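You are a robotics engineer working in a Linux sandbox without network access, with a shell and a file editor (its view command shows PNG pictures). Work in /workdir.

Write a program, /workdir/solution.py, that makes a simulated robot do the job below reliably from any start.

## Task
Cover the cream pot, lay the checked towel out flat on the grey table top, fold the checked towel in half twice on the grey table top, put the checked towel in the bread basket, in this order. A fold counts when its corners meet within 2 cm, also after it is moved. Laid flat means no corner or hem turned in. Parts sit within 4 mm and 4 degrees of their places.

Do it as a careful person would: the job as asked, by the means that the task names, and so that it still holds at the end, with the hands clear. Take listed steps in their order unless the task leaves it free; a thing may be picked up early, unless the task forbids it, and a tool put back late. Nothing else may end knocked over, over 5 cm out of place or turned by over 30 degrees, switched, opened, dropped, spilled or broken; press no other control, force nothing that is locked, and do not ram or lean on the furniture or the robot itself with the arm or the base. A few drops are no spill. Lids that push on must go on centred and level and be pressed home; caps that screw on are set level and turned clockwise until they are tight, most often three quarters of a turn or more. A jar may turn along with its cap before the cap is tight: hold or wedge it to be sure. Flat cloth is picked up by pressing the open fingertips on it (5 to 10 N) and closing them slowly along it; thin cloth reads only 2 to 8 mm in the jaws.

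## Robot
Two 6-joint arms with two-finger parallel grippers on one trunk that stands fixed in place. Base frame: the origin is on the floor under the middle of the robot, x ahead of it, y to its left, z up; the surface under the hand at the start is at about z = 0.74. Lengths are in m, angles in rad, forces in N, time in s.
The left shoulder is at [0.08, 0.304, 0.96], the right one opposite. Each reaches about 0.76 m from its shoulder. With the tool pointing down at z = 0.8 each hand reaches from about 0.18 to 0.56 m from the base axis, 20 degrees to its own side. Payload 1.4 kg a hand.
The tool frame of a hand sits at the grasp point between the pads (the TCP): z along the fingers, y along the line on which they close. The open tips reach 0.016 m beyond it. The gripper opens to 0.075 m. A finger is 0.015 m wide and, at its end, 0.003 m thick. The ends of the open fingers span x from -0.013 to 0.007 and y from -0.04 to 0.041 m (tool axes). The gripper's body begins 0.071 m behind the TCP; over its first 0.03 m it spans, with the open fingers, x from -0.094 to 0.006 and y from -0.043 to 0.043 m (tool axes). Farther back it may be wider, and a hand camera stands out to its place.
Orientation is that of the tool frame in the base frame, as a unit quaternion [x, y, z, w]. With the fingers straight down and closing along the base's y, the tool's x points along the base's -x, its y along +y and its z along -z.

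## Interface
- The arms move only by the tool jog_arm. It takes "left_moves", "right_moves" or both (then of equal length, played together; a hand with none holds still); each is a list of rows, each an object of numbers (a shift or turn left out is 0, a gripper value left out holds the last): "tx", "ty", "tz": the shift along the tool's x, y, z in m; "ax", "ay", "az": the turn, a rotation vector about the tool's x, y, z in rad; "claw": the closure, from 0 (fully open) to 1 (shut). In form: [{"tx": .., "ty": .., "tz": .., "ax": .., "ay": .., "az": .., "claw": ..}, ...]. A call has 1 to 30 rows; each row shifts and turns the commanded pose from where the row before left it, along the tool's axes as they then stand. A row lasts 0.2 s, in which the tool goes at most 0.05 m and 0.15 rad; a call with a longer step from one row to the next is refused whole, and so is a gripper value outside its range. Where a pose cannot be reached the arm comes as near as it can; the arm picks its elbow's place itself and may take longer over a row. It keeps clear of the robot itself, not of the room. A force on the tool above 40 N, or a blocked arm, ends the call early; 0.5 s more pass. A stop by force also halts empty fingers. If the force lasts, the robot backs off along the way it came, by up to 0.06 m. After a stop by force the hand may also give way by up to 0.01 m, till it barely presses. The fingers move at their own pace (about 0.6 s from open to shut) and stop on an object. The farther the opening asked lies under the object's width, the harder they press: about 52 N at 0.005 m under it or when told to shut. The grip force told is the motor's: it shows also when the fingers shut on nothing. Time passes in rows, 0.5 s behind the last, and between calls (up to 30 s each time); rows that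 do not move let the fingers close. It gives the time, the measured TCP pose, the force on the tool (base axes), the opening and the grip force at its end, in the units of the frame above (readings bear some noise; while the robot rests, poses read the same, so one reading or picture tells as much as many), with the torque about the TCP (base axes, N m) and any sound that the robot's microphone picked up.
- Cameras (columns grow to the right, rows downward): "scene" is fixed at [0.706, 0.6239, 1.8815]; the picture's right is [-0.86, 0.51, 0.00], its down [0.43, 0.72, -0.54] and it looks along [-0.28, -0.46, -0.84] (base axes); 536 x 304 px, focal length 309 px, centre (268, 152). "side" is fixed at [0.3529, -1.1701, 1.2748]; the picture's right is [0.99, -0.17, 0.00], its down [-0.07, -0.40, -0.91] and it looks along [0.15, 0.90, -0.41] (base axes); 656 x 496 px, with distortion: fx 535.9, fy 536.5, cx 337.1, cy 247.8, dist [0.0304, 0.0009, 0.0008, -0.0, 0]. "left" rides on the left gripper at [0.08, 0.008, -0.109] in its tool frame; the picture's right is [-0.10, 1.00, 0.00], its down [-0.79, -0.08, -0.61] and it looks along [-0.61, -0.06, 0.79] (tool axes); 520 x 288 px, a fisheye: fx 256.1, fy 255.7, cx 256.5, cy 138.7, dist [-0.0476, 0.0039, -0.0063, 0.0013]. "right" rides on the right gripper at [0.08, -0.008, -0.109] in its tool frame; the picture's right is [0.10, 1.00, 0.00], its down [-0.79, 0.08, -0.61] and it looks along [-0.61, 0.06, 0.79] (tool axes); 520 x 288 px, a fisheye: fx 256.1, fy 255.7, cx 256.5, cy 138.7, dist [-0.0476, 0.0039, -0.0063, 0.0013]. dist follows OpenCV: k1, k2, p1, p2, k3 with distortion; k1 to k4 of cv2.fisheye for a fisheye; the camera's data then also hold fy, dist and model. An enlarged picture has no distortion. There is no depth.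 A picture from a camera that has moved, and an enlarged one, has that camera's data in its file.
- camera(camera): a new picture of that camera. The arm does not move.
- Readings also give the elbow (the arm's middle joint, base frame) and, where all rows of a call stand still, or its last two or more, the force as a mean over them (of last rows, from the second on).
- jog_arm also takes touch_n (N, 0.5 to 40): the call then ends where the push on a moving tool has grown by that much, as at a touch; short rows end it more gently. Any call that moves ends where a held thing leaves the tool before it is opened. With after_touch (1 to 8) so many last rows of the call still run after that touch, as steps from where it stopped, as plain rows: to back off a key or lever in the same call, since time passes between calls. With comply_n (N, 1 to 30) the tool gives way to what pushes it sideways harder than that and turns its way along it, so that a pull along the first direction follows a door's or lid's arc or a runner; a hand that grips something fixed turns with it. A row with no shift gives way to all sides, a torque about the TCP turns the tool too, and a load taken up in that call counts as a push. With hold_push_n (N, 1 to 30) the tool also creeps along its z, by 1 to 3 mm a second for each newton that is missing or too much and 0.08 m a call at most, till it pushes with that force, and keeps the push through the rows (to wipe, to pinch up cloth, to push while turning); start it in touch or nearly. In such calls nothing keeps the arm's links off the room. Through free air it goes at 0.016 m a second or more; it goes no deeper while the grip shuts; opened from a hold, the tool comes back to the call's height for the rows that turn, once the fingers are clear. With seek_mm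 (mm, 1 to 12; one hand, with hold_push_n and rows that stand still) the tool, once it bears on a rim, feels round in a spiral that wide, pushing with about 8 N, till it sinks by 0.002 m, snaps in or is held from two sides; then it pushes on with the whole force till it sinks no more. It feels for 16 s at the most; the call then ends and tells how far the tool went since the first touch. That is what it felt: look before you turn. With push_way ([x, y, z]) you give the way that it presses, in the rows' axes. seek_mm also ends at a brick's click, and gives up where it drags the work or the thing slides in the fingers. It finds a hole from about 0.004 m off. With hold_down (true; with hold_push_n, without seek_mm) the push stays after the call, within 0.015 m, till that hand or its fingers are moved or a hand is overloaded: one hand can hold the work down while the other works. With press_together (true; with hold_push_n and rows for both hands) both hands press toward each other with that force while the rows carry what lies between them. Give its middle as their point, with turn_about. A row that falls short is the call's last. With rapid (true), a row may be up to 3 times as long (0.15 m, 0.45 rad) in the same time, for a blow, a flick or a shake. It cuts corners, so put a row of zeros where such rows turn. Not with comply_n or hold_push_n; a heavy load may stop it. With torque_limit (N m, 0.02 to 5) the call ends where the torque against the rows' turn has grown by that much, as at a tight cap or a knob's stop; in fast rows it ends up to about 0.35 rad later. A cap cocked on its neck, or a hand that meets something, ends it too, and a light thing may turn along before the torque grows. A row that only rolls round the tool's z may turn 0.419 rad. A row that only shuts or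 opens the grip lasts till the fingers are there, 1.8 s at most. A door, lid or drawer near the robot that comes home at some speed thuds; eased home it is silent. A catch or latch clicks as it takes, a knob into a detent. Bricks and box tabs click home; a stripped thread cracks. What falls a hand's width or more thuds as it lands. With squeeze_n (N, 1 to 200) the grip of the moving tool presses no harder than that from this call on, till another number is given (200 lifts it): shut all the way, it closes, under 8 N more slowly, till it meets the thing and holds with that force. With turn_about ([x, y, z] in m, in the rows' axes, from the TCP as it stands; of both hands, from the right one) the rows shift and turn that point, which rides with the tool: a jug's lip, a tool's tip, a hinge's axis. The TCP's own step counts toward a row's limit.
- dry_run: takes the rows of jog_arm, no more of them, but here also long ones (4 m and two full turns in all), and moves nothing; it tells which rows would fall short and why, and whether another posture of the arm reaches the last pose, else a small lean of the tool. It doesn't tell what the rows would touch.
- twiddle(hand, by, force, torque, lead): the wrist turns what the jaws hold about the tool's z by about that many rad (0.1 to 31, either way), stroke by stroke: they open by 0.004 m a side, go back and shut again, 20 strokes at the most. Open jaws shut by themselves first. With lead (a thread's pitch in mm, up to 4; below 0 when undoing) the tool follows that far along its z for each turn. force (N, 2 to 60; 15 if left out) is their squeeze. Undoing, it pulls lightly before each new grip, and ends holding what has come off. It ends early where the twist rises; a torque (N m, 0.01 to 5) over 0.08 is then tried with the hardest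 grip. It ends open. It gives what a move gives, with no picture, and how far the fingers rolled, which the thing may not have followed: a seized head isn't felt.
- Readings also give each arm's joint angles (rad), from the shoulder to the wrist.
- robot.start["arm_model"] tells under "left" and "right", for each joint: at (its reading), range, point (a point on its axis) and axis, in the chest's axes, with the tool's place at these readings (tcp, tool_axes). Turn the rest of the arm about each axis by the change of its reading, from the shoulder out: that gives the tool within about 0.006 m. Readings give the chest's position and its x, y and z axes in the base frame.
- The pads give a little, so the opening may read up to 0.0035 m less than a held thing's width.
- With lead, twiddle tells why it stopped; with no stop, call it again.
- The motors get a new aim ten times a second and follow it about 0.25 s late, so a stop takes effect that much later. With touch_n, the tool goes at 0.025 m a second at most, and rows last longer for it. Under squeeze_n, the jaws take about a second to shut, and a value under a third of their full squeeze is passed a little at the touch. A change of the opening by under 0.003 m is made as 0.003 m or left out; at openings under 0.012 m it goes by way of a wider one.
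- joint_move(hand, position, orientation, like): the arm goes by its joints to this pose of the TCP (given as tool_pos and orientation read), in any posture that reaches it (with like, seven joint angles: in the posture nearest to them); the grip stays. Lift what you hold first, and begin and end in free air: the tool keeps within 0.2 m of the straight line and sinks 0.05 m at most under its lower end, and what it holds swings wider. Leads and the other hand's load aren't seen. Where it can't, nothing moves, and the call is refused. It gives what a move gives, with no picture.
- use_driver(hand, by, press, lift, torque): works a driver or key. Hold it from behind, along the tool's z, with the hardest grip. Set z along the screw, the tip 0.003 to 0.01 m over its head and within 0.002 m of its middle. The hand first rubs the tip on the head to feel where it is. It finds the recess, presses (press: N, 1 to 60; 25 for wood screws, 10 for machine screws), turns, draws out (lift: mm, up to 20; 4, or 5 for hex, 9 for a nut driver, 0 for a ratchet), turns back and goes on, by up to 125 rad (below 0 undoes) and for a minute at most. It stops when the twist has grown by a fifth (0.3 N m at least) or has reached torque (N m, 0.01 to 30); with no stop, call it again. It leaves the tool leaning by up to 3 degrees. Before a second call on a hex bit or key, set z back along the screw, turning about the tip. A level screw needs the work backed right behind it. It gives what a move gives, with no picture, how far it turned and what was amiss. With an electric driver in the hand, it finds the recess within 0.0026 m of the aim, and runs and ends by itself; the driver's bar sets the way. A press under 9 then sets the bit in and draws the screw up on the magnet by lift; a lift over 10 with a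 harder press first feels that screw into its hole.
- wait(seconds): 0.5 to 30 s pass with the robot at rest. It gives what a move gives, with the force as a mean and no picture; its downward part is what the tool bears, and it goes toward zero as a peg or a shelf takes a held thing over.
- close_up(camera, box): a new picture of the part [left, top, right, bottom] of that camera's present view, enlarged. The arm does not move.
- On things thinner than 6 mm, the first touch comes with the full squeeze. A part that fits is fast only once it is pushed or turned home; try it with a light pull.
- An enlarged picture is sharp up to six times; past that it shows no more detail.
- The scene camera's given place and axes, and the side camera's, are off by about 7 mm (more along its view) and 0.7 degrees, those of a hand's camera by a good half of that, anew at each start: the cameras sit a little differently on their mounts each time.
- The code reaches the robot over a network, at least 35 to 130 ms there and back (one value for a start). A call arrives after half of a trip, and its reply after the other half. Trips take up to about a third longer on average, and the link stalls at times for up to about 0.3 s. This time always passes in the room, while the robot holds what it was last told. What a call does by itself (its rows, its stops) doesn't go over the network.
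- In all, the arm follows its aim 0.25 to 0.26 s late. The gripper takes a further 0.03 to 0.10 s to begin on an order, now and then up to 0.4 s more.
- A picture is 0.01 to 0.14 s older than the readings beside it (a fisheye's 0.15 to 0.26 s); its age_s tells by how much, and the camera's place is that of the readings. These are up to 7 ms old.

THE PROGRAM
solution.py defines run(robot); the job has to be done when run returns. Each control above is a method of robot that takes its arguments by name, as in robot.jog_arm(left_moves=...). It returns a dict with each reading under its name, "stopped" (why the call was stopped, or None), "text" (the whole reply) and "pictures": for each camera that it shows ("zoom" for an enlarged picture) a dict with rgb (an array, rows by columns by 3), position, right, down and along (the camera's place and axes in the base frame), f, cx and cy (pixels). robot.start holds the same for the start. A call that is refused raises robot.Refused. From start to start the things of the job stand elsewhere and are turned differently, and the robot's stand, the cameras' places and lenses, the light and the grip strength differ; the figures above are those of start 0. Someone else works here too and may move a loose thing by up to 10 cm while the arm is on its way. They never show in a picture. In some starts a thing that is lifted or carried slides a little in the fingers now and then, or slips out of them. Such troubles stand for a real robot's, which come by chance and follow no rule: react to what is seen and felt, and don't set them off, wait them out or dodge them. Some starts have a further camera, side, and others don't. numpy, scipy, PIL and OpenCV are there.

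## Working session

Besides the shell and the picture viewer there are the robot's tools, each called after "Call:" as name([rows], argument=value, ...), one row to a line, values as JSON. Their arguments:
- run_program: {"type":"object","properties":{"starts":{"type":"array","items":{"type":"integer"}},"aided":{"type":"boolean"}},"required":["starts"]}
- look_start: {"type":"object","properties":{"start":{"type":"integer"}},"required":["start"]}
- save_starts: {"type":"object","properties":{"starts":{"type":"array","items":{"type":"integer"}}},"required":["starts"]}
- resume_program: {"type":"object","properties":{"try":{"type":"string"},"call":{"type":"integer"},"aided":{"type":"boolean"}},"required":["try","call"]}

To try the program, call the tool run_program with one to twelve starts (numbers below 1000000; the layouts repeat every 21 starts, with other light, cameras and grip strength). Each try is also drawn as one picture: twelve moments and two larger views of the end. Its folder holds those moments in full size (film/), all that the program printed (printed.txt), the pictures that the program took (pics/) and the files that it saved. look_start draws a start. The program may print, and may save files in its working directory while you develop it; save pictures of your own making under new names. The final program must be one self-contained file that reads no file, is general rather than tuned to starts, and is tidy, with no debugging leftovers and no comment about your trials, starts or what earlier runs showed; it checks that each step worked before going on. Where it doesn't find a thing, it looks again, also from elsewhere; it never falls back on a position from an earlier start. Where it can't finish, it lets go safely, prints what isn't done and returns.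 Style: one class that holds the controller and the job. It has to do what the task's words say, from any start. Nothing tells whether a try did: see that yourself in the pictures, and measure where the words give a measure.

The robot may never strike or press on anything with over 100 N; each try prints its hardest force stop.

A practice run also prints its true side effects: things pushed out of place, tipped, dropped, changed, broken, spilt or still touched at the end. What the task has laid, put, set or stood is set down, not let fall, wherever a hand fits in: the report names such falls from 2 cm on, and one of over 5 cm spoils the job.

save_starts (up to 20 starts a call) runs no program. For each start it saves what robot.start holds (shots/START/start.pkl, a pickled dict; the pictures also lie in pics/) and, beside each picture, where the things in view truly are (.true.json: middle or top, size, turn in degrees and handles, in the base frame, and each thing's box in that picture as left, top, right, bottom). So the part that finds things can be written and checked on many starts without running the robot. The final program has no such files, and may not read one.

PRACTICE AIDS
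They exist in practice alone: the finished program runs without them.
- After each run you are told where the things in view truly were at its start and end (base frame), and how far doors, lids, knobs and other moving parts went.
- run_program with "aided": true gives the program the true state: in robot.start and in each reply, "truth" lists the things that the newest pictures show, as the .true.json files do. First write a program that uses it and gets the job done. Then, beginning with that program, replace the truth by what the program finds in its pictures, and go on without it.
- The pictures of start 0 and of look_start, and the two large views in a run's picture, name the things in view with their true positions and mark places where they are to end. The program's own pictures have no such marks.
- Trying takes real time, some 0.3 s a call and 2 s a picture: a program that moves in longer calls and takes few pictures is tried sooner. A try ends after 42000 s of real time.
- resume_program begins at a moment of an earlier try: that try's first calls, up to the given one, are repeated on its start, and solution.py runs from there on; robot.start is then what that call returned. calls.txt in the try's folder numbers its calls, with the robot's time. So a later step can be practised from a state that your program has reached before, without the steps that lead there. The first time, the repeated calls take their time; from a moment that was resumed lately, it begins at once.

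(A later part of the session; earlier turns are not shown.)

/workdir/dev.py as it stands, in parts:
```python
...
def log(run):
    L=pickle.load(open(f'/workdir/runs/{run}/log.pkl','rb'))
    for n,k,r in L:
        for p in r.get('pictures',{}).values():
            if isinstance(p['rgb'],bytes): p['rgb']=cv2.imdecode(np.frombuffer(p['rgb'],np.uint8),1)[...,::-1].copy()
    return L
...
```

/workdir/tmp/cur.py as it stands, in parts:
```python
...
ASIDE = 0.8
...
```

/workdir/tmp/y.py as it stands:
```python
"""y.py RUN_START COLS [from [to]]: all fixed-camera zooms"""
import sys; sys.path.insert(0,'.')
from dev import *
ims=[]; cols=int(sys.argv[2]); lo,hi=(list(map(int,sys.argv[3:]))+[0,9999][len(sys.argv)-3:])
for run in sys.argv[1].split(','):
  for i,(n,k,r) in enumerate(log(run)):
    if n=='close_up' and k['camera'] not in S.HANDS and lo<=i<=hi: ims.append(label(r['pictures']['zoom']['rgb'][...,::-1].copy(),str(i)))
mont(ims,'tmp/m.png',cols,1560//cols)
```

```bash
cd /workdir && cat src/00_head.py src/10_motion.py
```

```text
"""Cover the cream pot, lay the towel out flat, fold it twice and put it in the bread basket.

A place of a hand is six numbers: x, y, z of its fingertips, the heading (the way its camera
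faces, seen from above) and the lean of the fingers toward that heading and to the left of it.
"""
import contextlib
import itertools
from types import SimpleNamespace

import cv2
import numpy as np
from scipy import ndimage
from scipy.optimize import least_squares
from scipy.spatial.transform import Rotation

HANDS = ("left", "right")
OTHER = {"left": "right", "right": "left"}
SIDE = {"left": 1.0, "right": -1.0}
UP = np.array([0.0, 0.0, 1.0])
STEPS = ("cover the pot", "lay the towel flat", "fold it twice", "put it in the basket")
SETBACKS = (RuntimeError, ValueError, IndexError)

# The robot.
SHOULDER = {"left": np.array([0.06, 0.3, 0.96]), "right": np.array([0.06, -0.3, 0.96])}
SHOULDER_OUT, UPPER_ARM, FOREARM, FOREARM_BEND, WRIST = 0.02, 0.264, 0.2522, 0.2402, 0.074
WRIST_TO_TCP = np.array([0.044, 0.0, 0.1663])
JOINT_LOW = np.array([-2.4, -1.4, 0.78, -1.42, -1.4, -1.95])
JOINT_HIGH = np.array([2.4, 1.95, 2.95, 1.42, 1.4, 1.95])
POINTING_DOWN = np.diag([-1.0, 1.0, -1.0])
FULL_OPENING = 0.075
FINGERTIP = np.array([0.003, 0.0, 0.016])
BULGES = np.array([[0.085, 0.0, -0.16], [0.085, 0.0, -0.11], [0.0, 0.06, -0.055], [0.0, -0.06, -0.055], [-0.044, 0.0, -0.24],
                   [-0.094, 0.03, -0.071], [-0.094, -0.03, -0.071]])
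UNDERSIDE = np.array([[x, y, z] for x, z in ((-0.094, -0.071), (-0.06, -0.065), (-0.03, -0.025), (0.0, -0.071), (0.1, -0.11))
                      for y in (-0.04, 0.0, 0.04)])
TRUNK_FRONT, TRUNK_TOP = 0.19, 0.93
WIDE_BOX = [90, 0, 430, 200]
FINGER_PEAKS = np.array([[0.0055, -0.0397, 0.016], [0.0055, 0.0397, 0.016]])

# The things.
TABLE_Z = 0.74
TOWEL_LONG, TOWEL_SHORT, CHECK = 0.47, 0.33, 0.0394
INSET = 0.021
ASIDE = 0.8
HEAP_HANG, CORNER_HANG, HEM_HANG, DIAGONAL_HANG = 0.41, 0.555, 0.3, 0.22
LEAST_SPAN, HEM_SPAN, DIAGONAL_SPAN = 0.37, 0.445, 0.55
BASKET_HALF, BASKET_TOP = np.array([0.1525, 0.1175]), 0.785
TABLE_HALF, BOARD_HALF = np.array([0.345, 0.595]), np.array([0.047, 0.095])
SIGNS = np.array([[1, 1], [1, -1], [-1, -1], [-1, 1]])

# The pot and its lid: rings of (radius, height) from where the two meet. A pose is x, y, z and two tilts.
POT = ((0.0365, -0.05), (0.037, -0.002), (0.036, 0.0))
LID = ((0.029, -0.007), (0.037, 0.0005), (0.0368, 0.0025), (0.011, 0.027), (0.0085, 0.03))
LID_ON_POT = POT[:1] + LID[1:]
LID_IN_HAND = ((0.011, 0.03), (0.0305, -0.007), *LID[1:3])
POT_RIM, KNOB = 0.803, 0.023

# The map of the table: a grid of points in the base frame.
CELL = 0.002
GRID = np.stack(np.meshgrid(np.arange(0, 1, CELL), np.arange(-1, 1, CELL), indexing="ij"), -1)


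def turn(vector):
    """Rotation matrix of a rotation vector."""
    return cv2.Rodrigues(np.asarray(vector, float))[0]


def turn_between(first, second):
    """Rotation vector, in the axes of the first orientation, that leads to the second."""
    return Rotation.from_matrix(first.T @ second).as_rotvec()


def norm(vectors):
    return np.linalg.norm(vectors, axis=-1)


def unit(vectors):
    return vectors / (norm(vectors)[..., None] + 1e-12)


def bearing(vector):
    return np.arctan2(vector[1], vector[0])


def way(angle):
    return np.array([np.cos(angle), np.sin(angle)])


def wrap(angle):
    return (angle + np.pi) % (2 * np.pi) - np.pi


def at_height(points, z):
    points = np.asarray(points, float)[..., :2]
    return np.concatenate([points, np.full(points.shape[:-1] + (1,), z)], -1)


def across(vector):
    return np.array([-vector[1], vector[0]])


def place_at(point, height, heading, lean=0.0, cant=0.0):
    """The place at some height over a point of the table."""
    return np.r_[point[:2], TABLE_Z + height, heading, lean, cant]


def shifted(place, step=(0, 0), rise=0.0):
    return place + np.r_[step, rise, 0, 0, 0]


def axes_at(place):
    return turn(place[3] * UP) @ turn([place[5], -place[4], 0]) @ POINTING_DOWN


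def outside(pose, half, points):
    """How far points lie outside a rectangle with this middle and turn, seen from above."""
    return (abs((points[..., :2] - pose[:2]) @ np.c_[way(pose[2]), across(way(pose[2]))]) - half).max(-1)


def round_body(shape, pose):
    """Points on the rings of a round thing."""
    ring = way(np.linspace(0, 2 * np.pi, 48, endpoint=False)).T
    return pose[:3] + np.array([at_height(radius * ring, z) for radius, z in shape]) @ turn([*pose[3:], 0]).T


def silhouette(view, points):
    """The pixels of a view that a convex thing with these points covers."""
    pixels = project(view, points).reshape(-1, 2).clip(-3000, 3000).astype(np.int32)
    return cv2.fillConvexPoly(np.zeros(view["rgb"].shape[:2], np.uint8), cv2.convexHull(pixels), 1) > 0


def disc(radius):
    """A round window on the map."""
    return cv2.getStructuringElement(cv2.MORPH_ELLIPSE, (2 * round(radius / CELL) + 1,) * 2)


def on_map(values, points):
    return ndimage.map_coordinates(values, np.moveaxis((points - GRID[0, 0]) / CELL, -1, 0), order=0)


def tool_pose(hand, joints):
    """Forward kinematics: position and axes of the tool."""
    swing, shoulder, elbow, pitch, sideways, roll = joints
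    slopes = np.array([shoulder, shoulder + elbow - FOREARM_BEND, shoulder + elbow + pitch])
    links = np.array([UPPER_ARM, FOREARM, WRIST])
    plane = turn(swing * UP)
    axes = plane @ turn([0, slopes[2], 0]) @ turn([-sideways, 0, 0]) @ turn(roll * UP)
    wrist = plane @ [SHOULDER_OUT + links @ np.sin(slopes), 0, links @ np.cos(slopes)]
    return SHOULDER[hand] + wrist + axes @ WRIST_TO_TCP, axes


def joint_angles(hand, position, axes):
    """Inverse kinematics; beyond its reach the arm comes out straight."""
    wrist = position - axes @ WRIST_TO_TCP - SHOULDER[hand]
    swing = bearing(wrist)
    local = turn(-swing * UP) @ axes
    slope = np.arctan2(local[0, 2], local[2, 2]) % (2 * np.pi)
    unrolled = np.array([np.cos(slope), 0, -np.sin(slope)]) @ local
    out = np.hypot(*wrist[:2]) - SHOULDER_OUT - WRIST * np.sin(slope)
    high = wrist[2] - WRIST * np.cos(slope)
    bend = np.arccos(np.clip((out**2 + high**2 - UPPER_ARM**2 - FOREARM**2) / (2 * UPPER_ARM * FOREARM), -1, 1))
    shoulder = np.arctan2(out, high) - np.arctan2(FOREARM * np.sin(bend), UPPER_ARM + FOREARM * np.cos(bend))
    elbow = bend + FOREARM_BEND
    return np.array([swing, shoulder, elbow, slope - shoulder - elbow,
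                     np.arcsin(np.clip(local[1, 2], -1, 1)), -bearing(unrolled)])


def project(view, points):
    """Pixels at which points of the room appear in a view; points behind it land far outside."""
    x, y, z = np.moveaxis((np.asarray(points, float) - view["position"]) @ view["axes"], -1, 0)
    if view.get("model") == "fisheye":
        radius = np.hypot(x, y) + 1e-9
        angle = np.minimum(np.arctan2(radius, z), 1.4)
        scale = angle * np.polyval([*view["dist"][::-1], 1], angle**2) / radius
    else:
        scale = 1 / np.maximum(z, 1e-3)
    return np.stack([view["cx"] + view["f"] * x * scale, view["cy"] + view.get("fy", view["f"]) * y * scale], -1) - 0.5


def sight_lines(view, pixels):
    """Unit directions, in the camera's axes, in which pixels look."""
    flat = (np.asarray(pixels, float) + 0.5 - [view["cx"], view["cy"]]) / [view["f"], view.get("fy", view["f"])]
    radius = norm(flat)[..., None]
    angle = np.arctan(radius)
    if view.get("model") == "fisheye":
        for _ in range(8):
            angle = radius / np.polyval([*view["dist"][::-1], 1], angle**2)
    return np.concatenate([unit(flat) * np.sin(angle), np.cos(angle)], -1)


class TowelJob:
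    """The controller of both arms and the job that it does with them."""

    def __init__(self, robot):
        self.robot = robot
        self.state, self.done = robot.start, 0
        self.joint_error = {hand: np.zeros(6) for hand in HANDS}
        self.base_error = {hand: np.zeros(3) for hand in HANDS}
        self.aimed = {hand: self.reading(hand) for hand in HANDS}
        self.place = {hand: np.r_[position + axes @ FINGERTIP, bearing(-axes[:, 0]), 0, 0]
                      for hand, (position, axes) in self.aimed.items()}
        self.table_middle, self.table_turn, self.centre, self.lane = None, 0.0, 0.0, 0.0
        self.pot = self.lid = self.basket = self.basket_edge = self.board = self.board_edge = None
        self.told_mount, self.mount, self.backward = {}, {}, {}
        for hand, (position, axes) in self.aimed.items():
            picture = robot.start["pictures"][hand]
            self.told_mount[hand] = self.mount[hand] = (
                (picture["position"] - position) @ axes,
                axes.T @ np.c_[picture["right"], picture["down"], picture["along"]])

    def reading(self, hand):
        return (np.array(self.state[hand + "_tool_pos"]),
                Rotation.from_quat(self.state[hand + "_orientation"]).as_matrix())

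    def opening(self, hand):
        return self.state[hand + "_grip_width"]

    def corrected(self, hand, position, axes, sign=1):
        """The true pose for a reading of the tool or, with sign -1, the reading for a true pose."""
        shift = self.base_error[hand]
        joints = joint_angles(hand, position - shift * (sign < 0), axes)
        moved, axes = tool_pose(hand, joints + sign * self.joint_error[hand])
        return position + moved - tool_pose(hand, joints)[0] + sign * shift, axes

    def pose(self, hand):
        return self.corrected(hand, *self.reading(hand))

    def fingertips(self, hand):
        position, axes = self.pose(hand)
        return position + axes @ FINGERTIP

    def in_reach(self, hand, point, axes):
        """Whether the fingertips can be at a point with the joints in range and the hand clear of things."""
        position = point - axes @ FINGERTIP - self.base_error[hand]
        joints = joint_angles(hand, position, axes) - self.joint_error[hand]
        bulges = position + BULGES @ axes.T
        underside = np.maximum(point, [-9, -9, TABLE_Z]) + (UNDERSIDE - FINGERTIP) @ axes.T
        return bool((joints > JOINT_LOW).all() and (joints < JOINT_HIGH).all()
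                    and (bulges[:, 0] + np.maximum(bulges[:, 2] - TRUNK_TOP, 0) > TRUNK_FRONT).all()
                    and (underside[:, 2] > self.skyline(underside)).all())

    def skyline(self, points):
        """How high the covered pot and the basket's rim stand at some points, with a margin."""
        heights = np.zeros(len(points))
        if self.pot is not None and self.covered():
            heights = np.interp(norm(points[:, :2] - self.pot[:2]), [0.025, 0.05, 0.07], [0.845, 0.822, 0.7])
        if self.basket is not None:
            heights = np.maximum(heights, (abs(self.off_basket(points)) < 0.02) * (BASKET_TOP + 0.005))
        return heights

    def off_basket(self, points):
        return outside(self.basket, BASKET_HALF, points)

    def orientation(self, hand, place, slack=2.0):
        """The tool's axes at a place, tilted by up to slack outward or toward the trunk as the reach needs."""
        axes = axes_at(place)
        outward = np.r_[way(bearing(place[:2] - SHOULDER[hand][:2]) - np.pi / 2), 0]
        for extra in np.arange(0, slack + 0.01, 0.025):
            for tilted in (turn(outward * extra) @ axes, turn([0, min(extra, 0.8), 0]) @ axes):
                if self.in_reach(hand, place[:3], tilted):
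                    return tilted
        return None

    def tilt_needed(self, hand, place):
        axes = self.orientation(hand, place)
        return np.inf if axes is None else np.arccos(np.clip(-axes[2, 2], -1, 1))

    def command(self, hand, place):
        """The reading of the tool that puts the hand at a place or, too near the trunk, a little ahead of it."""
        for ahead in np.arange(6) * 0.01:
            axes = self.orientation(hand, shifted(place, (ahead, 0)))
            if axes is not None:
                return self.corrected(hand, place[:3] + [ahead, 0, 0] - axes @ FINGERTIP, axes, -1)
        raise RuntimeError(f"the {hand} hand cannot reach {place[:3].round(2)}")

    def move(self, routes, pace=0.048, claw=None, rest=0, **options):
        """Take one or both hands, in step, along lists of places."""
        routes = {hand: np.vstack([self.place[hand], route]) for hand, route in routes.items()}
        legs = np.diff(list(routes.values()), axis=1)
        counts = np.maximum(norm(legs[..., :3]) / pace, norm(legs[..., 3:]) / max(0.135, 2.8 * pace)).max(0).astype(int) + 1
        marks = np.concatenate([leg + np.arange(1, count + 1) / count for leg, count in enumerate(counts)])
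        paths = {}
        for hand, route in routes.items():
            places = np.array([np.interp(marks, range(len(route)), column) for column in route.T]).T
            paths[hand] = [self.command(hand, place) for place in places]
            paths[hand] += paths[hand][-1:] * rest
        for hand, route in routes.items():
            self.place[hand] = route[-1].copy()
        self.follow(paths, claw, **options)

    def follow(self, paths, claw=None, **options):
        """Send poses, in terms of the readings, as rows; claw is one closure or one for each pose."""
        count = len(next(iter(paths.values())))
        claws = [None] * count if claw is None else np.broadcast_to(claw, count)
        rows, stride = {hand: [] for hand in paths}, 3 if options.get("rapid") else 1
        for index in range(count):
            steps = {hand: (path[index][0] - self.aimed[hand][0], turn_between(self.aimed[hand][1], path[index][1]))
                     for hand, path in paths.items()}
            parts = int(max(max(norm(shift) / 0.0498, norm(spin) / 0.148) for shift, spin in steps.values()) / stride) + 1
            for hand, (shift, spin) in steps.items():
                for part in range(parts):
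                    step = np.r_[shift @ self.aimed[hand][1] @ turn(spin * part / parts), spin] / parts
                    row = dict(zip(("tx", "ty", "tz", "ax", "ay", "az"), step.round(6).tolist()))
                    rows[hand].append(row if claws[index] is None else {**row, "claw": float(claws[index])})
                self.aimed[hand] = paths[hand][index]
        for first in range(0, len(rows[hand]), 30):
            self.state = self.robot.jog_arm(**{hand + "_moves": rows[hand][first:first + 30] for hand in rows}, **options)
            if self.state["stopped"] or "out of reach" in self.state["text"]:
                for hand in paths:
                    self.take_stock(hand)
                raise RuntimeError(f"a move fell short ({self.state['stopped'] or 'out of reach'})")
        for hand in paths:
            if self.place[hand][2] > TABLE_Z:
                self.track(hand)

    def take_stock(self, hand):
        """Start anew from where a hand has come to rest."""
        axes = self.pose(hand)[1]
        outward = bearing(self.fingertips(hand)[:2] - SHOULDER[hand][:2])
        heading = outward + wrap(bearing(axes[:, 1]) - np.pi / 2 - outward)
        self.aimed[hand] = self.reading(hand)
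        self.place[hand] = np.r_[self.fingertips(hand), heading, np.arctan2(axes[:2, 2] @ way(heading), -axes[2, 2]), 0]

    def track(self, hand):
        """Draw the believed command toward the reading: sag and pressing set the two apart unseen."""
        position, axes = self.reading(hand)
        shift, spin = self.aimed[hand][0] - position, turn_between(axes, self.aimed[hand][1])
        self.aimed[hand] = (position + np.clip(0.8 * shift, -0.005, 0.005), axes @ turn(np.clip(0.8 * spin, -0.02, 0.02)))

    def settle(self, hands, within=0.002, tries=3):
        """Make up for the joints' friction till the hands are at their places."""
        for _ in range(tries):
            paths = {}
            for hand in hands:
                wanted, (position, axes) = self.command(hand, self.place[hand]), self.reading(hand)
                if norm(wanted[0] - position) > within:
                    paths[hand] = [(self.aimed[hand][0] + wanted[0] - position,
                                    wanted[1] @ axes.T @ self.aimed[hand][1])] * 2
            if not paths:
                return
            self.follow(paths)

    def nudge(self, steps, pace=0.012, **options):
        """Shift hands by a step each in short rows, keeping what settling has made up."""
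        shares = np.linspace(0, 1, int(max(map(norm, steps.values())) / pace) + 2)[1:]
        paths = {}
        for hand, step in steps.items():
            position, axes = self.aimed[hand]
            self.place[hand][:3] += step
            paths[hand] = [(position + share * step, axes) for share in shares]
        self.follow(paths, **options)

    def lift(self, hands, height, **options):
        self.move({hand: [shifted(self.place[hand], rise=height)] for hand in hands}, **options)

    def grip(self, hands, width):
        """Set the jaws, also where the arm falls short of its pose."""
        with contextlib.suppress(RuntimeError):
            self.follow({hand: [self.aimed[hand]] for hand in hands}, 1 - width / FULL_OPENING)

    def spot(self, ahead, aside):
        """A point on the table, measured from its middle away from the robot and to the left."""
        return self.table_middle + ahead * way(self.table_turn) + aside * across(way(self.table_turn))

    def on_table(self, points):
        """The reverse of spot."""
        return (points[..., :2] - self.table_middle) @ np.c_[way(self.table_turn), across(way(self.table_turn))]

    def abreast(self, x):
        """How far ahead of the table's middle a point lies that is x ahead of the robot."""
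        return self.on_table(np.array([x, 0.0]))[0]

    def station(self, hand, ahead, aside, height, heading=None, lean=0.0):
        """A place over the table. The hand faces away from its shoulder or, as far as the wrist rolls, a given way."""
        point = self.spot(ahead, aside)
        outward = bearing(point - SHOULDER[hand][:2])
        roll = 0 if heading is None else np.clip(self.table_turn + heading - outward, -1.65, 1.65)
        return place_at(point, height, outward + roll, lean)

    def park(self, hand):
        """Take an empty hand up and out of the other's way."""
        aside = place_at([0.3, 0.42 * SIDE[hand]], 0.28, 0.3 * SIDE[hand], 0.2)
        if norm(self.place[hand] - aside) > 0.001:
            self.move({hand: [self.raised(hand), aside]}, claw=0)

    def raised(self, hand):
        """The place over a hand at which it is clear of everything on the table."""
        return shifted(self.place[hand], rise=max(TABLE_Z + 0.13 - self.place[hand][2], 0))
```

```bash
cd /workdir
OMP_NUM_THREADS=1 python3 tmp/y.py 035_start106 2; cat runs/035_start106/calls.txt | tail -26 | cut -c1-200; ls runs/035_start106/ runs/035_start106/film
```

```text
222 333.8 s close_up
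223 333.8 s close_up
224 334.9 s wait
225 334.9 s camera
226 338.7 s jog_arm
227 338.8 s close_up
228 338.8 s close_up
229 340.6 s jog_arm
230 340.6 s close_up
231 340.7 s close_up
232 344.6 s jog_arm
233 348.0 s jog_arm
234 348.9 s jog_arm
235 349.9 s jog_arm
236 350.9 s jog_arm
237 352.0 s jog_arm
238 352.0 s camera
239 353.0 s jog_arm
240 354.0 s jog_arm
241 357.1 s jog_arm
242 358.3 s jog_arm
243 358.3 s camera
244 360.1 s jog_arm
245 360.1 s close_up
246 360.2 s close_up
247 363.2 s jog_arm
runs/035_start106/:
calls.txt
film
film.png
job.pkl
log.pkl
out.txt
pics
printed.txt
solution.py
start.pkl

runs/035_start106/film:
00_0s.png
01_19s.png
02_54s.png
03_71s.png
04_95s.png
05_113s.png
06_145s.png
07_173s.png
08_219s.png
09_262s.png
10_326s.png
11_363s.png
```

View /workdir/tmp/m.png

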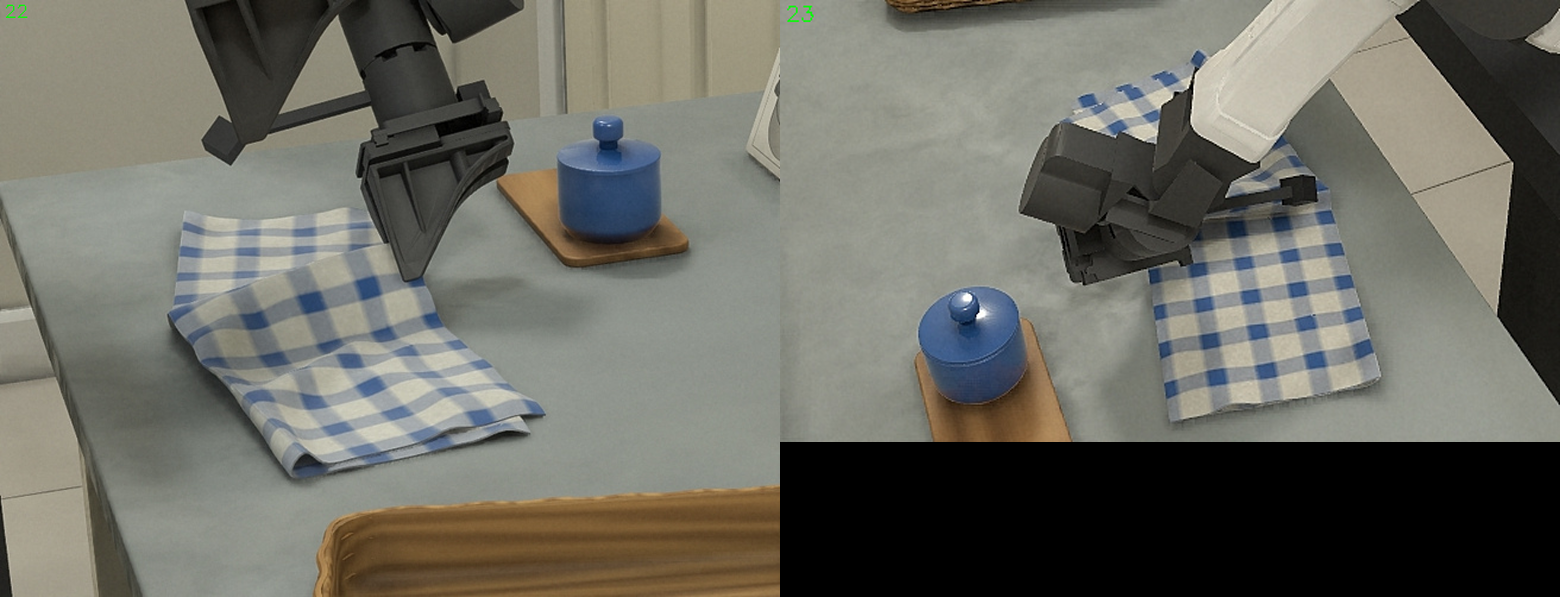

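```bash
cd /workdir && cat src/40_towel.py
```

```text
    # ------------------------------------------------------------------ handling cloth

    def grasp_place(self, hand, point, along, leeway=1.2):
        """The place on the table whose jaws close most nearly across a direction, with little lean; None if out of reach."""
        outward = bearing(point - SHOULDER[hand][:2])
        choices = []
        for offset, flip, lean in itertools.product(np.arange(-12, 13) * 0.1, (0, np.pi), np.arange(-12, 19) * 0.05):
            roll = wrap(bearing(along) + flip + offset - outward)
            cost = 2 * abs(offset) + 0.7 * abs(lean) + 0.1 * abs(roll) + max(abs(roll) - 1.6, 0)
            if abs(offset) <= leeway and abs(roll) < JOINT_HIGH[5] + 0.3:
                choices.append((cost, outward + roll, lean))
        for _, heading, lean in sorted(choices):
            clear = outside(self.board, BOARD_HALF, point + np.outer([-0.028, 0.028], across(way(heading)))).min() > 0.006
            if clear and all(self.orientation(hand, place_at(point, height, heading, lean), 0) is not None for height in (-0.035, 0.04)):
                return place_at(point, 0, heading, lean)
        return None

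    def hover(self, places, width):
        """Bring the open hands over their places on the table."""
        if any(place is None for place in places.values()):
            raise RuntimeError("the towel lies out of reach")
        self.move({hand: [self.raised(hand), shifted(place, rise=0.11), shifted(place, rise=0.02)] for hand, place in places.items()},
                  claw=1 - width / FULL_OPENING)

    def press(self, places, within=0.0025, tries=2):
        """Set the fingertips down on the table from just over their places."""
        self.settle(places, within, tries)
        # The soft arm slides outward as it presses, so it aims a little toward its shoulder.
        self.nudge({hand: np.r_[0.005 * unit(SHOULDER[hand][:2] - place[:2]), -0.03] for hand, place in places.items()})

    def bear(self, paths, claw=None):
        """Follow poses while the fingertips press on the table with a steady force."""
        down = np.mean([-UP @ path[0][1] for path in paths.values()], 0)
        self.follow(paths, claw, hold_push_n=8, push_way=unit(down).tolist())

    def unevenness(self, hand):
        """Which fingertip bears the load, from -1 to 1 along the line on which they close."""
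        force, torque = (np.array(self.state[hand + key]) @ self.reading(hand)[1] for key in ("_force", "_ft_torque"))
        return np.clip((torque[0] + FINGERTIP[2] * force[1]) / min(force[2], -3) / (self.opening(hand) / 2 + 0.002), -1, 1)

    def level(self, hands):
        """Roll the pressing hands till both fingertips bear."""
        rolls = dict.fromkeys(hands, 0.0)
        for _ in range(4):
            paths = {}
            for hand, roll in rolls.items():
                position, axes = self.aimed[hand]
                rolled = axes @ turn([roll, 0, 0])
                paths[hand] = [(position + (axes - rolled) @ FINGERTIP, rolled)] * 2
            self.bear(paths)
            rolls = {hand: -0.016 * self.unevenness(hand) for hand in hands}
            if max(map(abs, rolls.values())) < 0.007:
                return

    def gather(self, places, width, rise):
        """Shut the pressing fingertips and lift them. Tells whether they caught cloth."""
        closure = 1 - width / FULL_OPENING
        try:
            self.bear({hand: [self.aimed[hand]] * 3 for hand in places}, [closure, closure, 1])
            self.move({hand: [shifted(place, rise=rise)] for hand, place in places.items()}, pace=0.02)
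        except RuntimeError:
            return False
        self.note("pinched", {hand: round(self.opening(hand), 4) for hand in places})
        return all(map(self.holds, places))

    def pinch(self, hand, place, width=FULL_OPENING):
        self.hover({hand: place}, width)
        self.press({hand: place})
        return self.gather({hand: place}, width, 0.05)

    def holds(self, hand):
        return 0.0011 < self.opening(hand) < 0.025

    def check_hold(self, hands):
        if not all(map(self.holds, hands)):
            raise RuntimeError("the towel has slipped from the jaws")

    def can_take(self, hand, corner):
        return self.grasp_place(hand, corner.tip + INSET * corner.inward, corner.inward, 0.9) is not None

    def corner_place(self, hand, corner, least=INSET):
        """The place for pinching a corner as near its tip as can be, and the opening for it."""
        for inset in least + np.arange(4) * 0.005:
            place = self.grasp_place(hand, corner.tip + inset * corner.inward, corner.inward)
            if place is not None:
                return place, min(2 * inset + 0.01, FULL_OPENING)
        raise RuntimeError("the towel lies out of reach")

    def take_corner(self, hand, corner, least=INSET):
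        """Look at a corner from close by and pinch it. Returns how like a hemmed corner it looked."""
        for inset in least + np.array([0, 0.003, 0.009]):
            self.move({hand: [self.raised(hand), shifted(self.corner_place(hand, corner, inset)[0], rise=0.13)]}, claw=0, rest=2)
            corner = self.same_corner(self.towel_in([self.look(hand, WIDE_BOX)]), corner)
            self.note("corner", hand, corner.tip, round(corner.likeness, 2))
            if self.pinch(hand, *self.corner_place(hand, corner, inset)):
                self.backward[hand] = corner.inward @ way(self.place[hand][3]) < 0
                return corner.likeness
        raise RuntimeError("the jaws do not catch the corner")

    def take_hem(self, hem):
        """Pinch both corners of a hem, the first giving slack for the second."""
        first = max(HANDS, key=lambda hand: norm(hem.corners[hand].tip - SHOULDER[hand][:2]))
        second = OTHER[first]
        self.take_corner(first, hem.corners[first])
        self.move({first: [shifted(self.place[first], 0.025 * unit(hem.corners[second].tip - hem.corners[first].tip), -0.02)]})
        self.take_corner(second, hem.corners[second])
        self.check_hold(HANDS)

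    def let_go(self, hands, gap=0.045):
        """Open the jaws and draw the fingers back off the cloth."""
        self.settle(hands, 0.004, 1)
        self.note("setting", *hands)
        self.grip(hands, gap)
        backs = {hand: -0.045 * self.orientation(hand, self.place[hand])[:, 2] for hand in hands}
        self.move({hand: [shifted(self.place[hand], back[:2], back[2] + rise) for rise in (0, 0.06)] for hand, back in backs.items()}, pace=0.025)

    def give_up_hold(self, hand):
        """Open the jaws and take the hand away, first from the trunk if it is near."""
        self.grip([hand], FULL_OPENING)
        if self.place[hand][0] < 0.24:
            self.nudge({hand: np.array([0.03, 0, 0.01])})
        self.park(hand)

    def set_down(self, hand):
        """Lower what a hand trails onto the free part of the table and leave it there."""
        aside = np.clip(self.on_table(self.place[hand])[1], self.basket_edge + 0.15, TABLE_HALF[1] - 0.08)
        self.move({hand: [self.station(hand, self.lane, aside, 0.03)]})
        self.let_go([hand], 0.06)
        self.park(hand)

    def recover(self):
        """After a setback: set down on the table what the hands hold, and take them clear."""
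        holder = next((hand for hand in HANDS if self.holds(hand) and self.place[hand][2] > TABLE_Z + 0.08), None)
        for hand in HANDS:
            if hand != holder:
                self.give_up_hold(hand)
        if holder:
            self.trail_out(holder, CORNER_HANG)
            self.set_down(holder)

    # ------------------------------------------------------------------ laying the towel out flat

    def span_places(self, ahead, centre, height, apart, trailing=0.0):
        """Places of both hands with the towel between them; its corners point inward, or by an angle toward the robot."""
        places = {}
        for hand in HANDS:
            place = self.station(hand, ahead, centre + apart / 2 * SIDE[hand], height, SIDE[hand] * (np.pi * self.backward[hand] - np.pi / 2 - trailing))
            # The wrists reach high up only with the fingers leaning forward.
            place[4:] = np.interp(height, [0.1, 0.39], [0, 0.55]) * way(self.table_turn - place[3])
            places[hand] = place
        return places

    def stretch(self, most=0.6):
        """Hang the towel between the hands and draw them apart till it is taut, or so far at most. Returns how far apart they are."""
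        def distance():
            return norm(self.fingertips("left") - self.fingertips("right"))

        centre = min(self.centre, self.on_table(np.array([0.4, 0.1]))[1])
        apart = np.clip(distance() - 0.02, 0.3, most - 0.04)
        ends = self.span_places(-0.13, centre, 0.38, apart)
        middle = (self.place["left"][:2] + self.place["right"][:2] + ends["left"][:2] + ends["right"][:2]) / 4
        line = unit(unit(self.place["left"][:2] - self.place["right"][:2]) + across(way(self.table_turn)))
        self.move({hand: [place_at(middle + apart / 2 * SIDE[hand] * line, 0.24, (self.place[hand][3] + ends[hand][3]) / 2), ends[hand]]
                   for hand in HANDS}, pace=0.04)
        with contextlib.suppress(RuntimeError):
            self.move({hand: [place] for hand, place in self.span_places(-0.13, centre, 0.38, most).items()}, pace=0.012, touch_n=9)
        self.check_hold(HANDS)
        self.note("stretched", round(distance(), 3))
        return distance()

    def lay(self, apart, course, yaws=(0, 0)):
        """Swing the towel, hanging between both hands, through (ahead, height) pairs, one to a row; yaws are for the hands low and high."""
        centre = min(self.centre, TABLE_HALF[1] - 0.035 - apart / 2)
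        steps = [self.span_places(ahead, centre, height, apart - 0.01, np.interp(height, [0.04, 0.15], yaws)) for ahead, height in course]
        self.move({hand: [steps[0][hand]] for hand in HANDS}, pace=0.03, rest=5)
        self.check_hold(HANDS)
        self.note("hanging")
        self.move({hand: [step[hand] for step in steps[1:]] for hand in HANDS}, pace=0.148, rest=1, rapid=True)
        self.check_hold(HANDS)

    def lay_toward(self, apart):
        """Draw the hanging towel toward the robot, so that its lower hem stays behind and lies free."""
        self.lay(apart, [(self.board_edge - 0.013, 0.335), (-0.09, 0.29), (-0.19, 0.2), (-0.25, 0.11), (-0.25, 0.03)])

    def lay_away(self, apart, hang=HEM_HANG, yaws=(0.75, 0.6)):
        """Swing the hanging towel toward the robot and, while it trails, lay it out up to the board."""
        end = self.board_edge - 0.036
        back = max(end - 0.232, self.abreast(0.225))
        swing = [(0.24, hang + 0.08), (0.14, hang + 0.08), (0, hang + 0.08), (0.02, hang + 0.055), (0.06, hang - 0.03), (0.11, 0.55 * hang), (0.165, 0.3 * hang)]
        self.lay(apart, [(back + ahead, height) for ahead, height in swing] + [(end - 0.04, 0.045), (end - 0.018, 0.036), (end, 0.03)], yaws)

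    def trail_out(self, hand, hang):
        """Lift the towel, which hangs by so much from one hand, and trail it out along the table to that hand's side."""
        side, limit = SIDE[hand], TABLE_HALF[1] - 0.04
        tail = np.clip(self.on_table(np.array([0.4, -0.18 * side]))[1], self.basket_edge + 0.08, limit - 0.05)
        head = min(tail + 0.48 * side, limit)
        height = np.sqrt(max((hang - 0.04)**2 - (head - tail)**2, 0.08**2))
        self.move({hand: [np.r_[self.place[hand][:2], max(self.place[hand][2], TABLE_Z + 0.3), self.place[hand][3:]],
                          self.station(hand, self.lane, tail + 0.1 * side, hang + 0.03), self.station(hand, self.lane, tail, hang + 0.03),
                          self.station(hand, self.lane, tail + 0.08 * side, hang - 0.025), self.station(hand, self.lane, head, height)]})
        return head

    def draw_out(self, hand, hang):
        """Trail the towel out with one hand and find its tail with the other."""
        other = OTHER[hand]
        head = self.trail_out(hand, hang)
        self.check_hold([hand])
        self.move({other: [self.station(other, self.lane - 0.08, head - 0.44 * SIDE[hand], 0.3, 0)]}, claw=0, rest=2)
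        towel = self.towel_in([self.look(other, WIDE_BOX)])
        self.note("shot", "tail")
        return self.outermost(towel, towel.points, SIDE[other] * across(way(self.table_turn)))

    def take_heap(self, hand, towel):
        """Pinch the towel somewhere near its middle."""
        for aside in (0.05, -0.05, 0):
            towel = self.towel_in([self.view_down(hand, towel.points.mean(0))])
            depth = ndimage.distance_transform_edt(towel.mask)[towel.mask] * CELL
            points = towel.points[depth > min(0.045, 0.8 * depth.max())]
            point = points[norm(points - towel.points.mean(0) - [0, aside]).argmin()]
            if self.pinch(hand, self.grasp_place(hand, point, point - SHOULDER[hand][:2])):
                return
        raise RuntimeError("the jaws do not catch the towel")

    def take_any_corner(self, towel, doubt):
        """Take a corner that shows, or else draw the towel out till one does. Returns the hand that has it."""
        def nearer(point):
            return "left" if point[1] > -0.02 else "right"

        corners = [corner for corner in towel.corners if corner.likeness > 0.3 + doubt and self.can_take(nearer(corner.tip), corner)]
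        corner = max(corners, key=lambda corner: corner.likeness, default=None)
        hand = nearer(corner.tip if corner else towel.points.mean(0) + [0, 0.1])
        self.park(OTHER[hand])
        if corner is None:
            self.take_heap(hand, towel)
            corner = self.draw_out(hand, HEAP_HANG)
            self.set_down(hand)
            hand = OTHER[hand]
        self.take_corner(hand, corner)
        return hand

    def take_apex(self, hand, apart):
        """Lay down the stretched towel and move one hand on to the corner that trails on its side."""
        side, held = SIDE[hand], OTHER[hand]
        self.lay_away(apart, np.interp(apart, [HEM_SPAN, DIAGONAL_SPAN], [HEM_HANG - 0.03, DIAGONAL_HANG]), (0, 0))
        self.let_go([hand])
        over = self.station(hand, max(-0.24, self.abreast(0.28)), self.on_table(self.place[held])[1] + 0.5 * side, 0.28, -1.2 * side)
        self.move({hand: [self.raised(hand), over]}, claw=0, rest=2)
        towel = self.towel_in([self.look(hand, WIDE_BOX)])
        self.note("shot", "apex")
        beyond = towel.points[norm(towel.points - self.place[held][:2]) > 0.34]
        if not len(beyond):
            raise RuntimeError("the towel's corner is not in view")
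        return self.take_corner(hand, self.same_corner(towel, self.outermost(towel, beyond, -way(self.table_turn - 0.35 * side))))

    def open_up(self, held):
        """From a corner in one hand, change holds till a long hem is stretched between both. Returns how far apart they are."""
        apart = 0.0
        for _ in range(5):
            hand = OTHER[held]
            if apart < LEAST_SPAN:
                self.give_up_hold(hand)
                self.take_corner(hand, self.draw_out(held, CORNER_HANG))
                apart = self.stretch()
            likeness, apart = self.take_apex(hand, apart), self.stretch()
            if LEAST_SPAN < apart < HEM_SPAN:
                return apart
            # A tail is often tucked under, so the hand that surely has a corner keeps it.
            held, apart = (hand, apart) if likeness > 0.4 else (held, 0.0)
        raise RuntimeError("the towel does not open")

    def long_hems(self, towel):
        """Pairs of corners between which a long hem lies on top, the likeliest first."""
        hems = []
        for pair in itertools.combinations(towel.corners, 2):
            left, right = sorted(pair, key=lambda corner: -self.on_table(corner.tip)[1])
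            length, along = norm(left.tip - right.tip), unit(left.tip - right.tip)
            inward = across(along) * np.sign(across(along) @ (left.inward + right.inward))
            strip = np.linspace(left.tip - 0.04 * along, right.tip + 0.04 * along, 30) + 0.025 * inward
            aligned = (on_map(towel.weave * towel.mask, strip) * np.exp(-4j * bearing(along))).real.mean()
            score = aligned - 4 * abs(length - TOWEL_LONG) + 0.15 * (left.likeness + right.likeness)
            if score > 0.3 and -0.11 < length - TOWEL_LONG < 0.03 and self.can_take("left", left) and self.can_take("right", right):
                hems.append(SimpleNamespace(score=score, corners={"left": left, "right": right}, far=inward @ way(self.table_turn) < 0,
                                            clean=min(left.likeness, right.likeness) > 0.3 and length > TOWEL_LONG - 0.03))
        return sorted(hems, key=lambda hem: -hem.score)

    def side_corners(self, towel, sign):
        """The towel's two far corners or, with sign -1, its two near ones, each under the hand on its side."""
        ahead = way(self.table_turn)
        return {hand: self.outermost(towel, towel.points, sign * ahead + SIDE[hand] * across(ahead)) for hand in HANDS}

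    def is_flat(self, towel):
        """Whether the towel shows its whole size and its hems their whole length."""
        far, near = self.side_corners(towel, 1), self.side_corners(towel, -1)
        ring = np.array([corner.tip for corner in (far["left"], far["right"], near["right"], near["left"])])
        short = [TOWEL_LONG, TOWEL_SHORT] * 2 - norm(ring - np.roll(ring, -1, 0))
        self.note("flat?", round(towel.area, 3), short, self.rectangle_of(towel)[1], self.on_table(ring)[:, 0])
        return towel.area > 0.98 and abs(short).max() < 0.02

    def smooth(self, towel):
        """Drag the near ends of the towel's sides out with a fingertip each. Tells whether any lagged."""
        far, near = self.side_corners(towel, 1), self.side_corners(towel, -1)
        hem, places, drags = far["left"].tip - far["right"].tip, {}, {}
        if towel.area < 0.8 or abs(norm(hem) - TOWEL_LONG) > 0.03 or not all(
                any(norm(corner.tip - end.tip) < 0.02 for corner in towel.corners) for end in near.values()):
            return False
        for hand, corner in near.items():
            back, inward = across(unit(hem)), -SIDE[hand] * unit(hem)
            home = far[hand].tip + (TOWEL_SHORT + 0.006) * back
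            side = way(bearing(corner.inward) + SIDE[hand] * np.pi / 4)
            for up in np.arange(0.03, 0.11, 0.01) if 0.014 < norm(home - corner.tip) < 0.11 else ():
                start = corner.tip + up * side - 0.025 * SIDE[hand] * across(side)
                drag = home - up * back + 0.025 * inward - start
                drag += 0.006 * unit(drag)
                place = self.grasp_place(hand, start + drag, back)
                if place is not None and (abs(self.on_table(place)) < TABLE_HALF - 0.012).all():
                    places[hand], drags[hand] = shifted(place, -drag), np.r_[drag, 0]
                    break
        if places:
            self.note("smooth", {hand: (places[hand], drags[hand]) for hand in places})
            self.hover(places, 0)
            self.press(places, 0.004, 1)
            self.bear({hand: [(self.aimed[hand][0] + share * drag, self.aimed[hand][1]) for share in np.r_[0, np.linspace(0, 1, 10), 1]]
                       for hand, drag in drags.items()})
            self.note("dragged", {hand: (self.fingertips(hand) - places[hand][:3], self.state[hand + "_force"]) for hand in places})
            for hand in places:
                self.take_stock(hand)
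            self.lift(places, 0.06)
        return bool(places)

    def flatten(self):
        """Lay the towel toward the robot, which frees its far hem, and out again by that hem, till it lies flat."""
        swings, strokes, setbacks = 1, 0, 0
        for _ in range(30):
            towel = self.find_towel()
            self.note("laid")
            if self.is_flat(towel):
                return towel
            hems = self.long_hems(towel) if setbacks < 2 else []
            ready = [hem for hem in hems if hem.far and hem.clean and (swings == 0 or swings < 3 and towel.area > 0.85)]
            self.note("ROUND", round(towel.area, 2), [(round(hem.score, 2), hem.far, hem.clean) for hem in hems], [round(c.likeness, 2) for c in towel.corners])
            try:
                strokes = (strokes + 1) * (strokes < 2 and self.smooth(towel))
                if strokes:
                    continue
                if hems:
                    self.take_hem((ready or hems)[0])
                    hand, apart = "right", self.stretch(HEM_SPAN)
                else:
                    hand, apart = self.take_any_corner(towel, 0.4 * setbacks), 0.0
                if apart < LEAST_SPAN:
                    ready, apart = [], self.open_up(hand)
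                self.note("LAY", round(apart, 3), "away" if ready else "toward")
                (self.lay_away if ready else self.lay_toward)(apart)
                self.let_go(HANDS)
                # Hems on a towel that shows only half its size may be those of two layers.
                swings, setbacks = (swings + 1) * bool(ready), (setbacks + 1) * (bool(hems) and towel.area < 0.56)
            except SETBACKS as setback:
                self.note("TROUBLE", setback)
                setbacks += 1
                self.recover()
        raise RuntimeError("the towel does not lie flat")
```

```bash
cd /workdir && cat src/devtail.py tmp/base.py | head -120; cat tmp/pp.py | head -40; OMP_NUM_THREADS=1 python3 - <<'E'
import sys; sys.path.insert(0,'.')
from dev import *
L=log('035_start106')
n,k,r=L[-1]
print(n,len(k['right_moves'])); print(r['text'][:1500])
E
```

```text
# ======== development harness
import pickle, sys, time, traceback
np.set_printoptions(precision=3, suppress=True, linewidth=200)
class Logged:
    def __init__(s, robot):
        s._r = robot; s.start = robot.start; s.Refused = robot.Refused; s.log = [('start', {}, robot.start)]; s.th = {}; s.t0 = time.time(); s.t = 0
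        s.note(robot.start)
    def note(s, r):
        for t in r.get('truth', []): s.th[t['name']] = t
        s.t = r.get('time_s', s.t)
    def __getattr__(s, n):
        def f(**k):
            try: r = getattr(s._r, n)(**k)
            except s.Refused as e:
                s.say('REFUSED', n, list(k), str(e)[:200])
                if 'push_way' not in k: raise RuntimeError('refused')
                k.pop('push_way')
                try: r = getattr(s._r, n)(**k)
                except s.Refused: k.pop('hold_push_n'); r = getattr(s._r, n)(**k)
            s.log.append((n, k, r)); s.note(r)
            odd = [q + ': ' + str(v)[:150] for q, v in r.items() if 'reach' in q or q == 'stopped' and v or 'sound' in q or 'heard' in q]
            if odd: s.say('!!', *odd)
            return r
        return f
    def say(s, *a): print('[%d %.0fs %.0fr]' % (len(s.log) - 1, s.t, time.time() - s.t0), *a, flush=True)
    def towel(s, tag=''):
        t = s.th.get('checked towel')
        if t: s.say(tag, 'towel', np.array(t['own_corners']).tolist(), t['lies_open'], t['top_z']); return np.array(t['own_corners'])
def dev_zoom(J, cam, P, rad):
    if cam not in J.robot.start.get('pictures', {}): v = J.look(cam)
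    else: v = J.view_of(cam, J.robot.start['pictures'][cam])
    H, W = v['rgb'].shape[:2]; u = project(v, P); d = rad * v['f'] / norm(np.array(P) - v['position']); u = np.clip(u, 5, [W - 5, H - 5])
    return J.look(cam, [int(max(0, u[0] - d)), int(max(0, u[1] - d)), int(min(W, u[0] + d)), int(min(H, u[1] + d))])
def packed(log):
    pack = lambda p: {**p, 'rgb': cv2.imencode('.jpg', p['rgb'][..., ::-1], [cv2.IMWRITE_JPEG_QUALITY, 96, cv2.IMWRITE_JPEG_SAMPLING_FACTOR, cv2.IMWRITE_JPEG_SAMPLING_FACTOR_444])[1].tobytes()}
    return [(n, k, {**r, 'pictures': {c: pack(p) for c, p in r.get('pictures', {}).items()}}) for n, k, r in log]
def run(robot):
    out = sys.stdout; sys.stdout = open('out.txt', 'w'); R = Logged(robot)
    try: experiment(R)
    except Exception: traceback.print_exc(file=sys.stdout); print(traceback.format_exc()[-80:], file=out)
    finally: R.say('end'); sys.stdout.close(); sys.stdout = out; pickle.dump(packed(R.log), open('log.pkl', 'wb'))
LAYOUTS={0: [0.564, 0.436, 0.345, -0.363], 1: [0.595, 0.196, 0.45, -0.518], 2: [0.734, 0.29, 0.483, -0.496], 3: [0.275, 0.726, 0.716, 0.027], 4: [0.647, 0.035, 0.401, -0.687], 5: [0.607, 0.198, 0.441, -0.519], 6: [0.656, 0.304, 0.441, -0.395], 7: [0.681, 0.192, 0.45, -0.525], 8: [0.641, 0.042, 0.395, -0.688], 9: [0.695, 0.303, 0.41, -0.423], 10: [0.6, 0.283, 0.445, -0.453], 11: [0.622, 0.21, 0.439, -0.56], 12: [0.605, 0.341, 0.373, -0.436], 13: [0.579, 0.261, 0.391, -0.447], 14: [0.693, 0.396, 0.41, -0.324], 15: [0.497, 0.336, 0.304, -0.402], 16: [0.645, 0.432, 0.44, -0.322], 17: [0.695, 0.179, 0.441, -0.586], 18: [0.593, 0.278, 0.345, -0.514], 19: [0.643, 0.276, 0.379, -0.512], 20: [0.655, 0.297, 0.413, -0.448]}
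def layout(R):
    k=np.array(R.th['sour cream lid']['centre'][:2]+R.th['basket']['top'][:2]); return min(LAYOUTS,key=lambda s:norm(k-LAYOUTS[s]))
def setup(R):
    J=TowelJob(R)
    def note(*a):
        R.say(*a); th=R.th
        if a[0]=='table' and 'grey table top' in th: T=th['grey table top']; R.say('  ERR',(a[1]-np.r_[T['top'][:2],np.radians(T['yaw']+90)])*[1000,1000,57.3])
        if a[0]=='basket' and 'basket' in th: T=th['basket']; R.say('  ERR',(a[1]-np.r_[T['top'][:2],np.radians(T['yaw']+90)])*[1000,1000,57.3])
        if a[0] in('inspected','lid held') and 'sour cream lid' in th: R.say('  TRUE',th['sour cream pot']['centre'],th['sour cream lid']['centre'],th['sour cream lid']['tilt'])
        if a[0] in('hanging','laid','TROUBLE','shot','shot2'):
            P=at_height(J.spot(-0.17,J.centre),0.8)
            if a[0]=='shot2':
                H=[J.fingertips(h) for h in HANDS if J.holds(h)]; P=np.mean(H,0) if H else np.mean(fresh(J,R),0); P[2]=(P[2]+.74)/2
            dev_zoom(J,'side' if a[0] in('shot2','hanging') and 'side' in R.start['pictures'] and not(a[0]=='shot2' and P[1]<-.3 and P[1]*R.start['pictures']['side']['position'][1]>0) else 'scene',P,0.4 if a[0]!='shot2' else 0.25); R.towel()
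        if a[0]=='setting':
            for h in a[1:]: R.say(h,J.fingertips(h))
    J.note=note
    return J
def gaps(R,tag,pairs):
    C=R.towel(); R.say('GAP',tag,[((C[a]-C[b])*1000).round().tolist() for a,b in pairs])
def fresh(J,R):
    if not any(t['name']=='checked towel' for t in R.log[-1][2].get('truth',[])): J.look('scene')
    return np.array(R.th['checked towel']['own_corners'])
KEYS='joint_error base_error mount table_middle table_turn pot lid basket basket_edge board board_edge centre lane'.split()
def keep(J): pickle.dump({k:getattr(J,k) for k in KEYS},open('job.pkl','wb'))
def restore(R):
    now=R.wait(seconds=0.5); R.camera(camera='scene'); t0=R.start['time_s']
    s=min(STATES,key=lambda s:min(abs(t-t0)+1000*norm(np.array(p)-now['left_tool_pos']) for t,p in STATES[s][2])); st,d,_=STATES[s]
    R.start={**st,'pictures':{c:{**p,'rgb':np.zeros(p['rgb'],np.uint8)} for c,p in st['pictures'].items()}}
    J=setup(R); J.__dict__.update(d); J.state=now
    if J.board is None: J.board=np.r_[J.spot(J.board_edge+.047,.355),J.table_turn]; J.lane=max(-.17,J.abreast(.35))
    keep(J); pickle.dump(R.start,open('start.pkl','wb'))
    for h in HANDS: J.take_stock(h)
    R.say('restored',s); return J,s
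def true(J,R):
    t=next((t for t in R.log[-1][2].get('truth',[]) if t['name']=='checked towel'),None)
    if t is None: J.look('scene'); t=R.th['checked towel']
    return np.array(t['own_corners'])
def mm(x): return (np.array(x)*1000).round().astype(int).tolist()
def cant_of(J,h,d):
    y=J.pose(h)[1][:,1]; return round(float(np.degrees(y[2]*np.sign(y[:2]@d))),1)
def hold(J,hands,claws,force,**k):
    down=np.mean([-UP@J.aimed[h][1] for h in hands],0)
    J.follow({h:[J.aimed[h]]*len(claws) for h in hands},claws,hold_push_n=force,push_way=unit(down).tolist(),**k)
def shut(J,places,w,force,steps=1,end=0.):
    c=1-w/FULL_OPENING; hold(J,places,[c]*(2 if force<9 else 5)+list(np.linspace(c,1-end/FULL_OPENING,steps+1)[1:]),force)
def undo(J,places,w,force=7):
    J.move({h:[shifted(p,rise=-.008)] for h,p in places.items()},pace=.012)
    J.follow({h:[J.aimed[h]] for h in places},1-min(w+.004,.075)/FULL_OPENING)
    J.move({h:[shifted(p,rise=.03)] for h,p in places.items()},pace=.02)
def lever(J,h):
    """where the load bears, along the tool's y, from the fingertips' middle"""
    ax=J.pose(h)[1]; F=np.array(J.state[h+'_force'])@ax; T=np.array(J.state[h+'_ft_torque'])@ax
    return (T[0]+FINGERTIP[2]*F[1])/min(F[2],-3)
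def roll(J,h,a):
    p,ax=J.aimed[h]; new=ax@turn([a,0,0]); return (p+(ax-new)@FINGERTIP,new)
def level(J,R,hands,w,force,n=4,gain=.018):
    c=1-w/FULL_OPENING; hold(J,hands,[c]*3,force)
    for _ in range(n):
        im={h:np.clip(lever(J,h)/(w/2+.002),-1,1) for h in hands}; R.say('  level',{h[0]:(round(im[h],2),J.state[h+'_force'][2],round(float(np.degrees(J.pose(h)[1][2,1])),1)) for h in hands})
        if max(map(abs,im.values()))<.3: break
        down=np.mean([-UP@J.aimed[h][1] for h in hands],0)
        J.follow({h:[roll(J,h,-gain*im[h]*(abs(im[h])>.15))]*2 for h in hands},hold_push_n=force,push_way=unit(down).tolist())
jog_arm 13
time_s: 363.2
left_tool_pos: [0.4691, -0.0076, 0.7791]
left_orientation: [0.057, 0.919, -0.369, 0.127]
left_force: [1.4, -0.6, -0.4]
left_ft_torque: [0.11, -0.01, 0.07]
left_grip_width: 0.0033
left_grip_force: 53.7
left_joint angles: [0.431, 0.887, 0.0, 1.606, 0.061, 0.99, 0.489]
left_elbow: [0.2641, 0.2063, 1.1271]
right_tool_pos: [0.3272, -0.0057, 0.8507]
right_orientation: [-0.015, 1.0, -0.006, -0.023]
right_force: [-3.6, -3.3, -0.8]
right_ft_torque: [-0.01, -0.02, 0.03]
right_grip_width: 0.0597
right_grip_force: 0.1
right_joint angles: [0.752, 0.731, 0.0, 1.353, 1.1, 1.55, 0.721]
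right_elbow: [0.2031, -0.1659, 1.1569]
right hand out of reach, approached as far as the arm can: row 12 (row 12: the arm would meet the other arm; short by 0.024 m and 0.0 rad)
right joints allow a turn about the tool's z of: [1.222, 0.0]
chest position: [-0.0001, -0.0, 0.96]
chest axes: [[1.0, 0.0, 0.0], [0.0, 1.0, 0.0], [0.0, 0.0, 1.0]]
```

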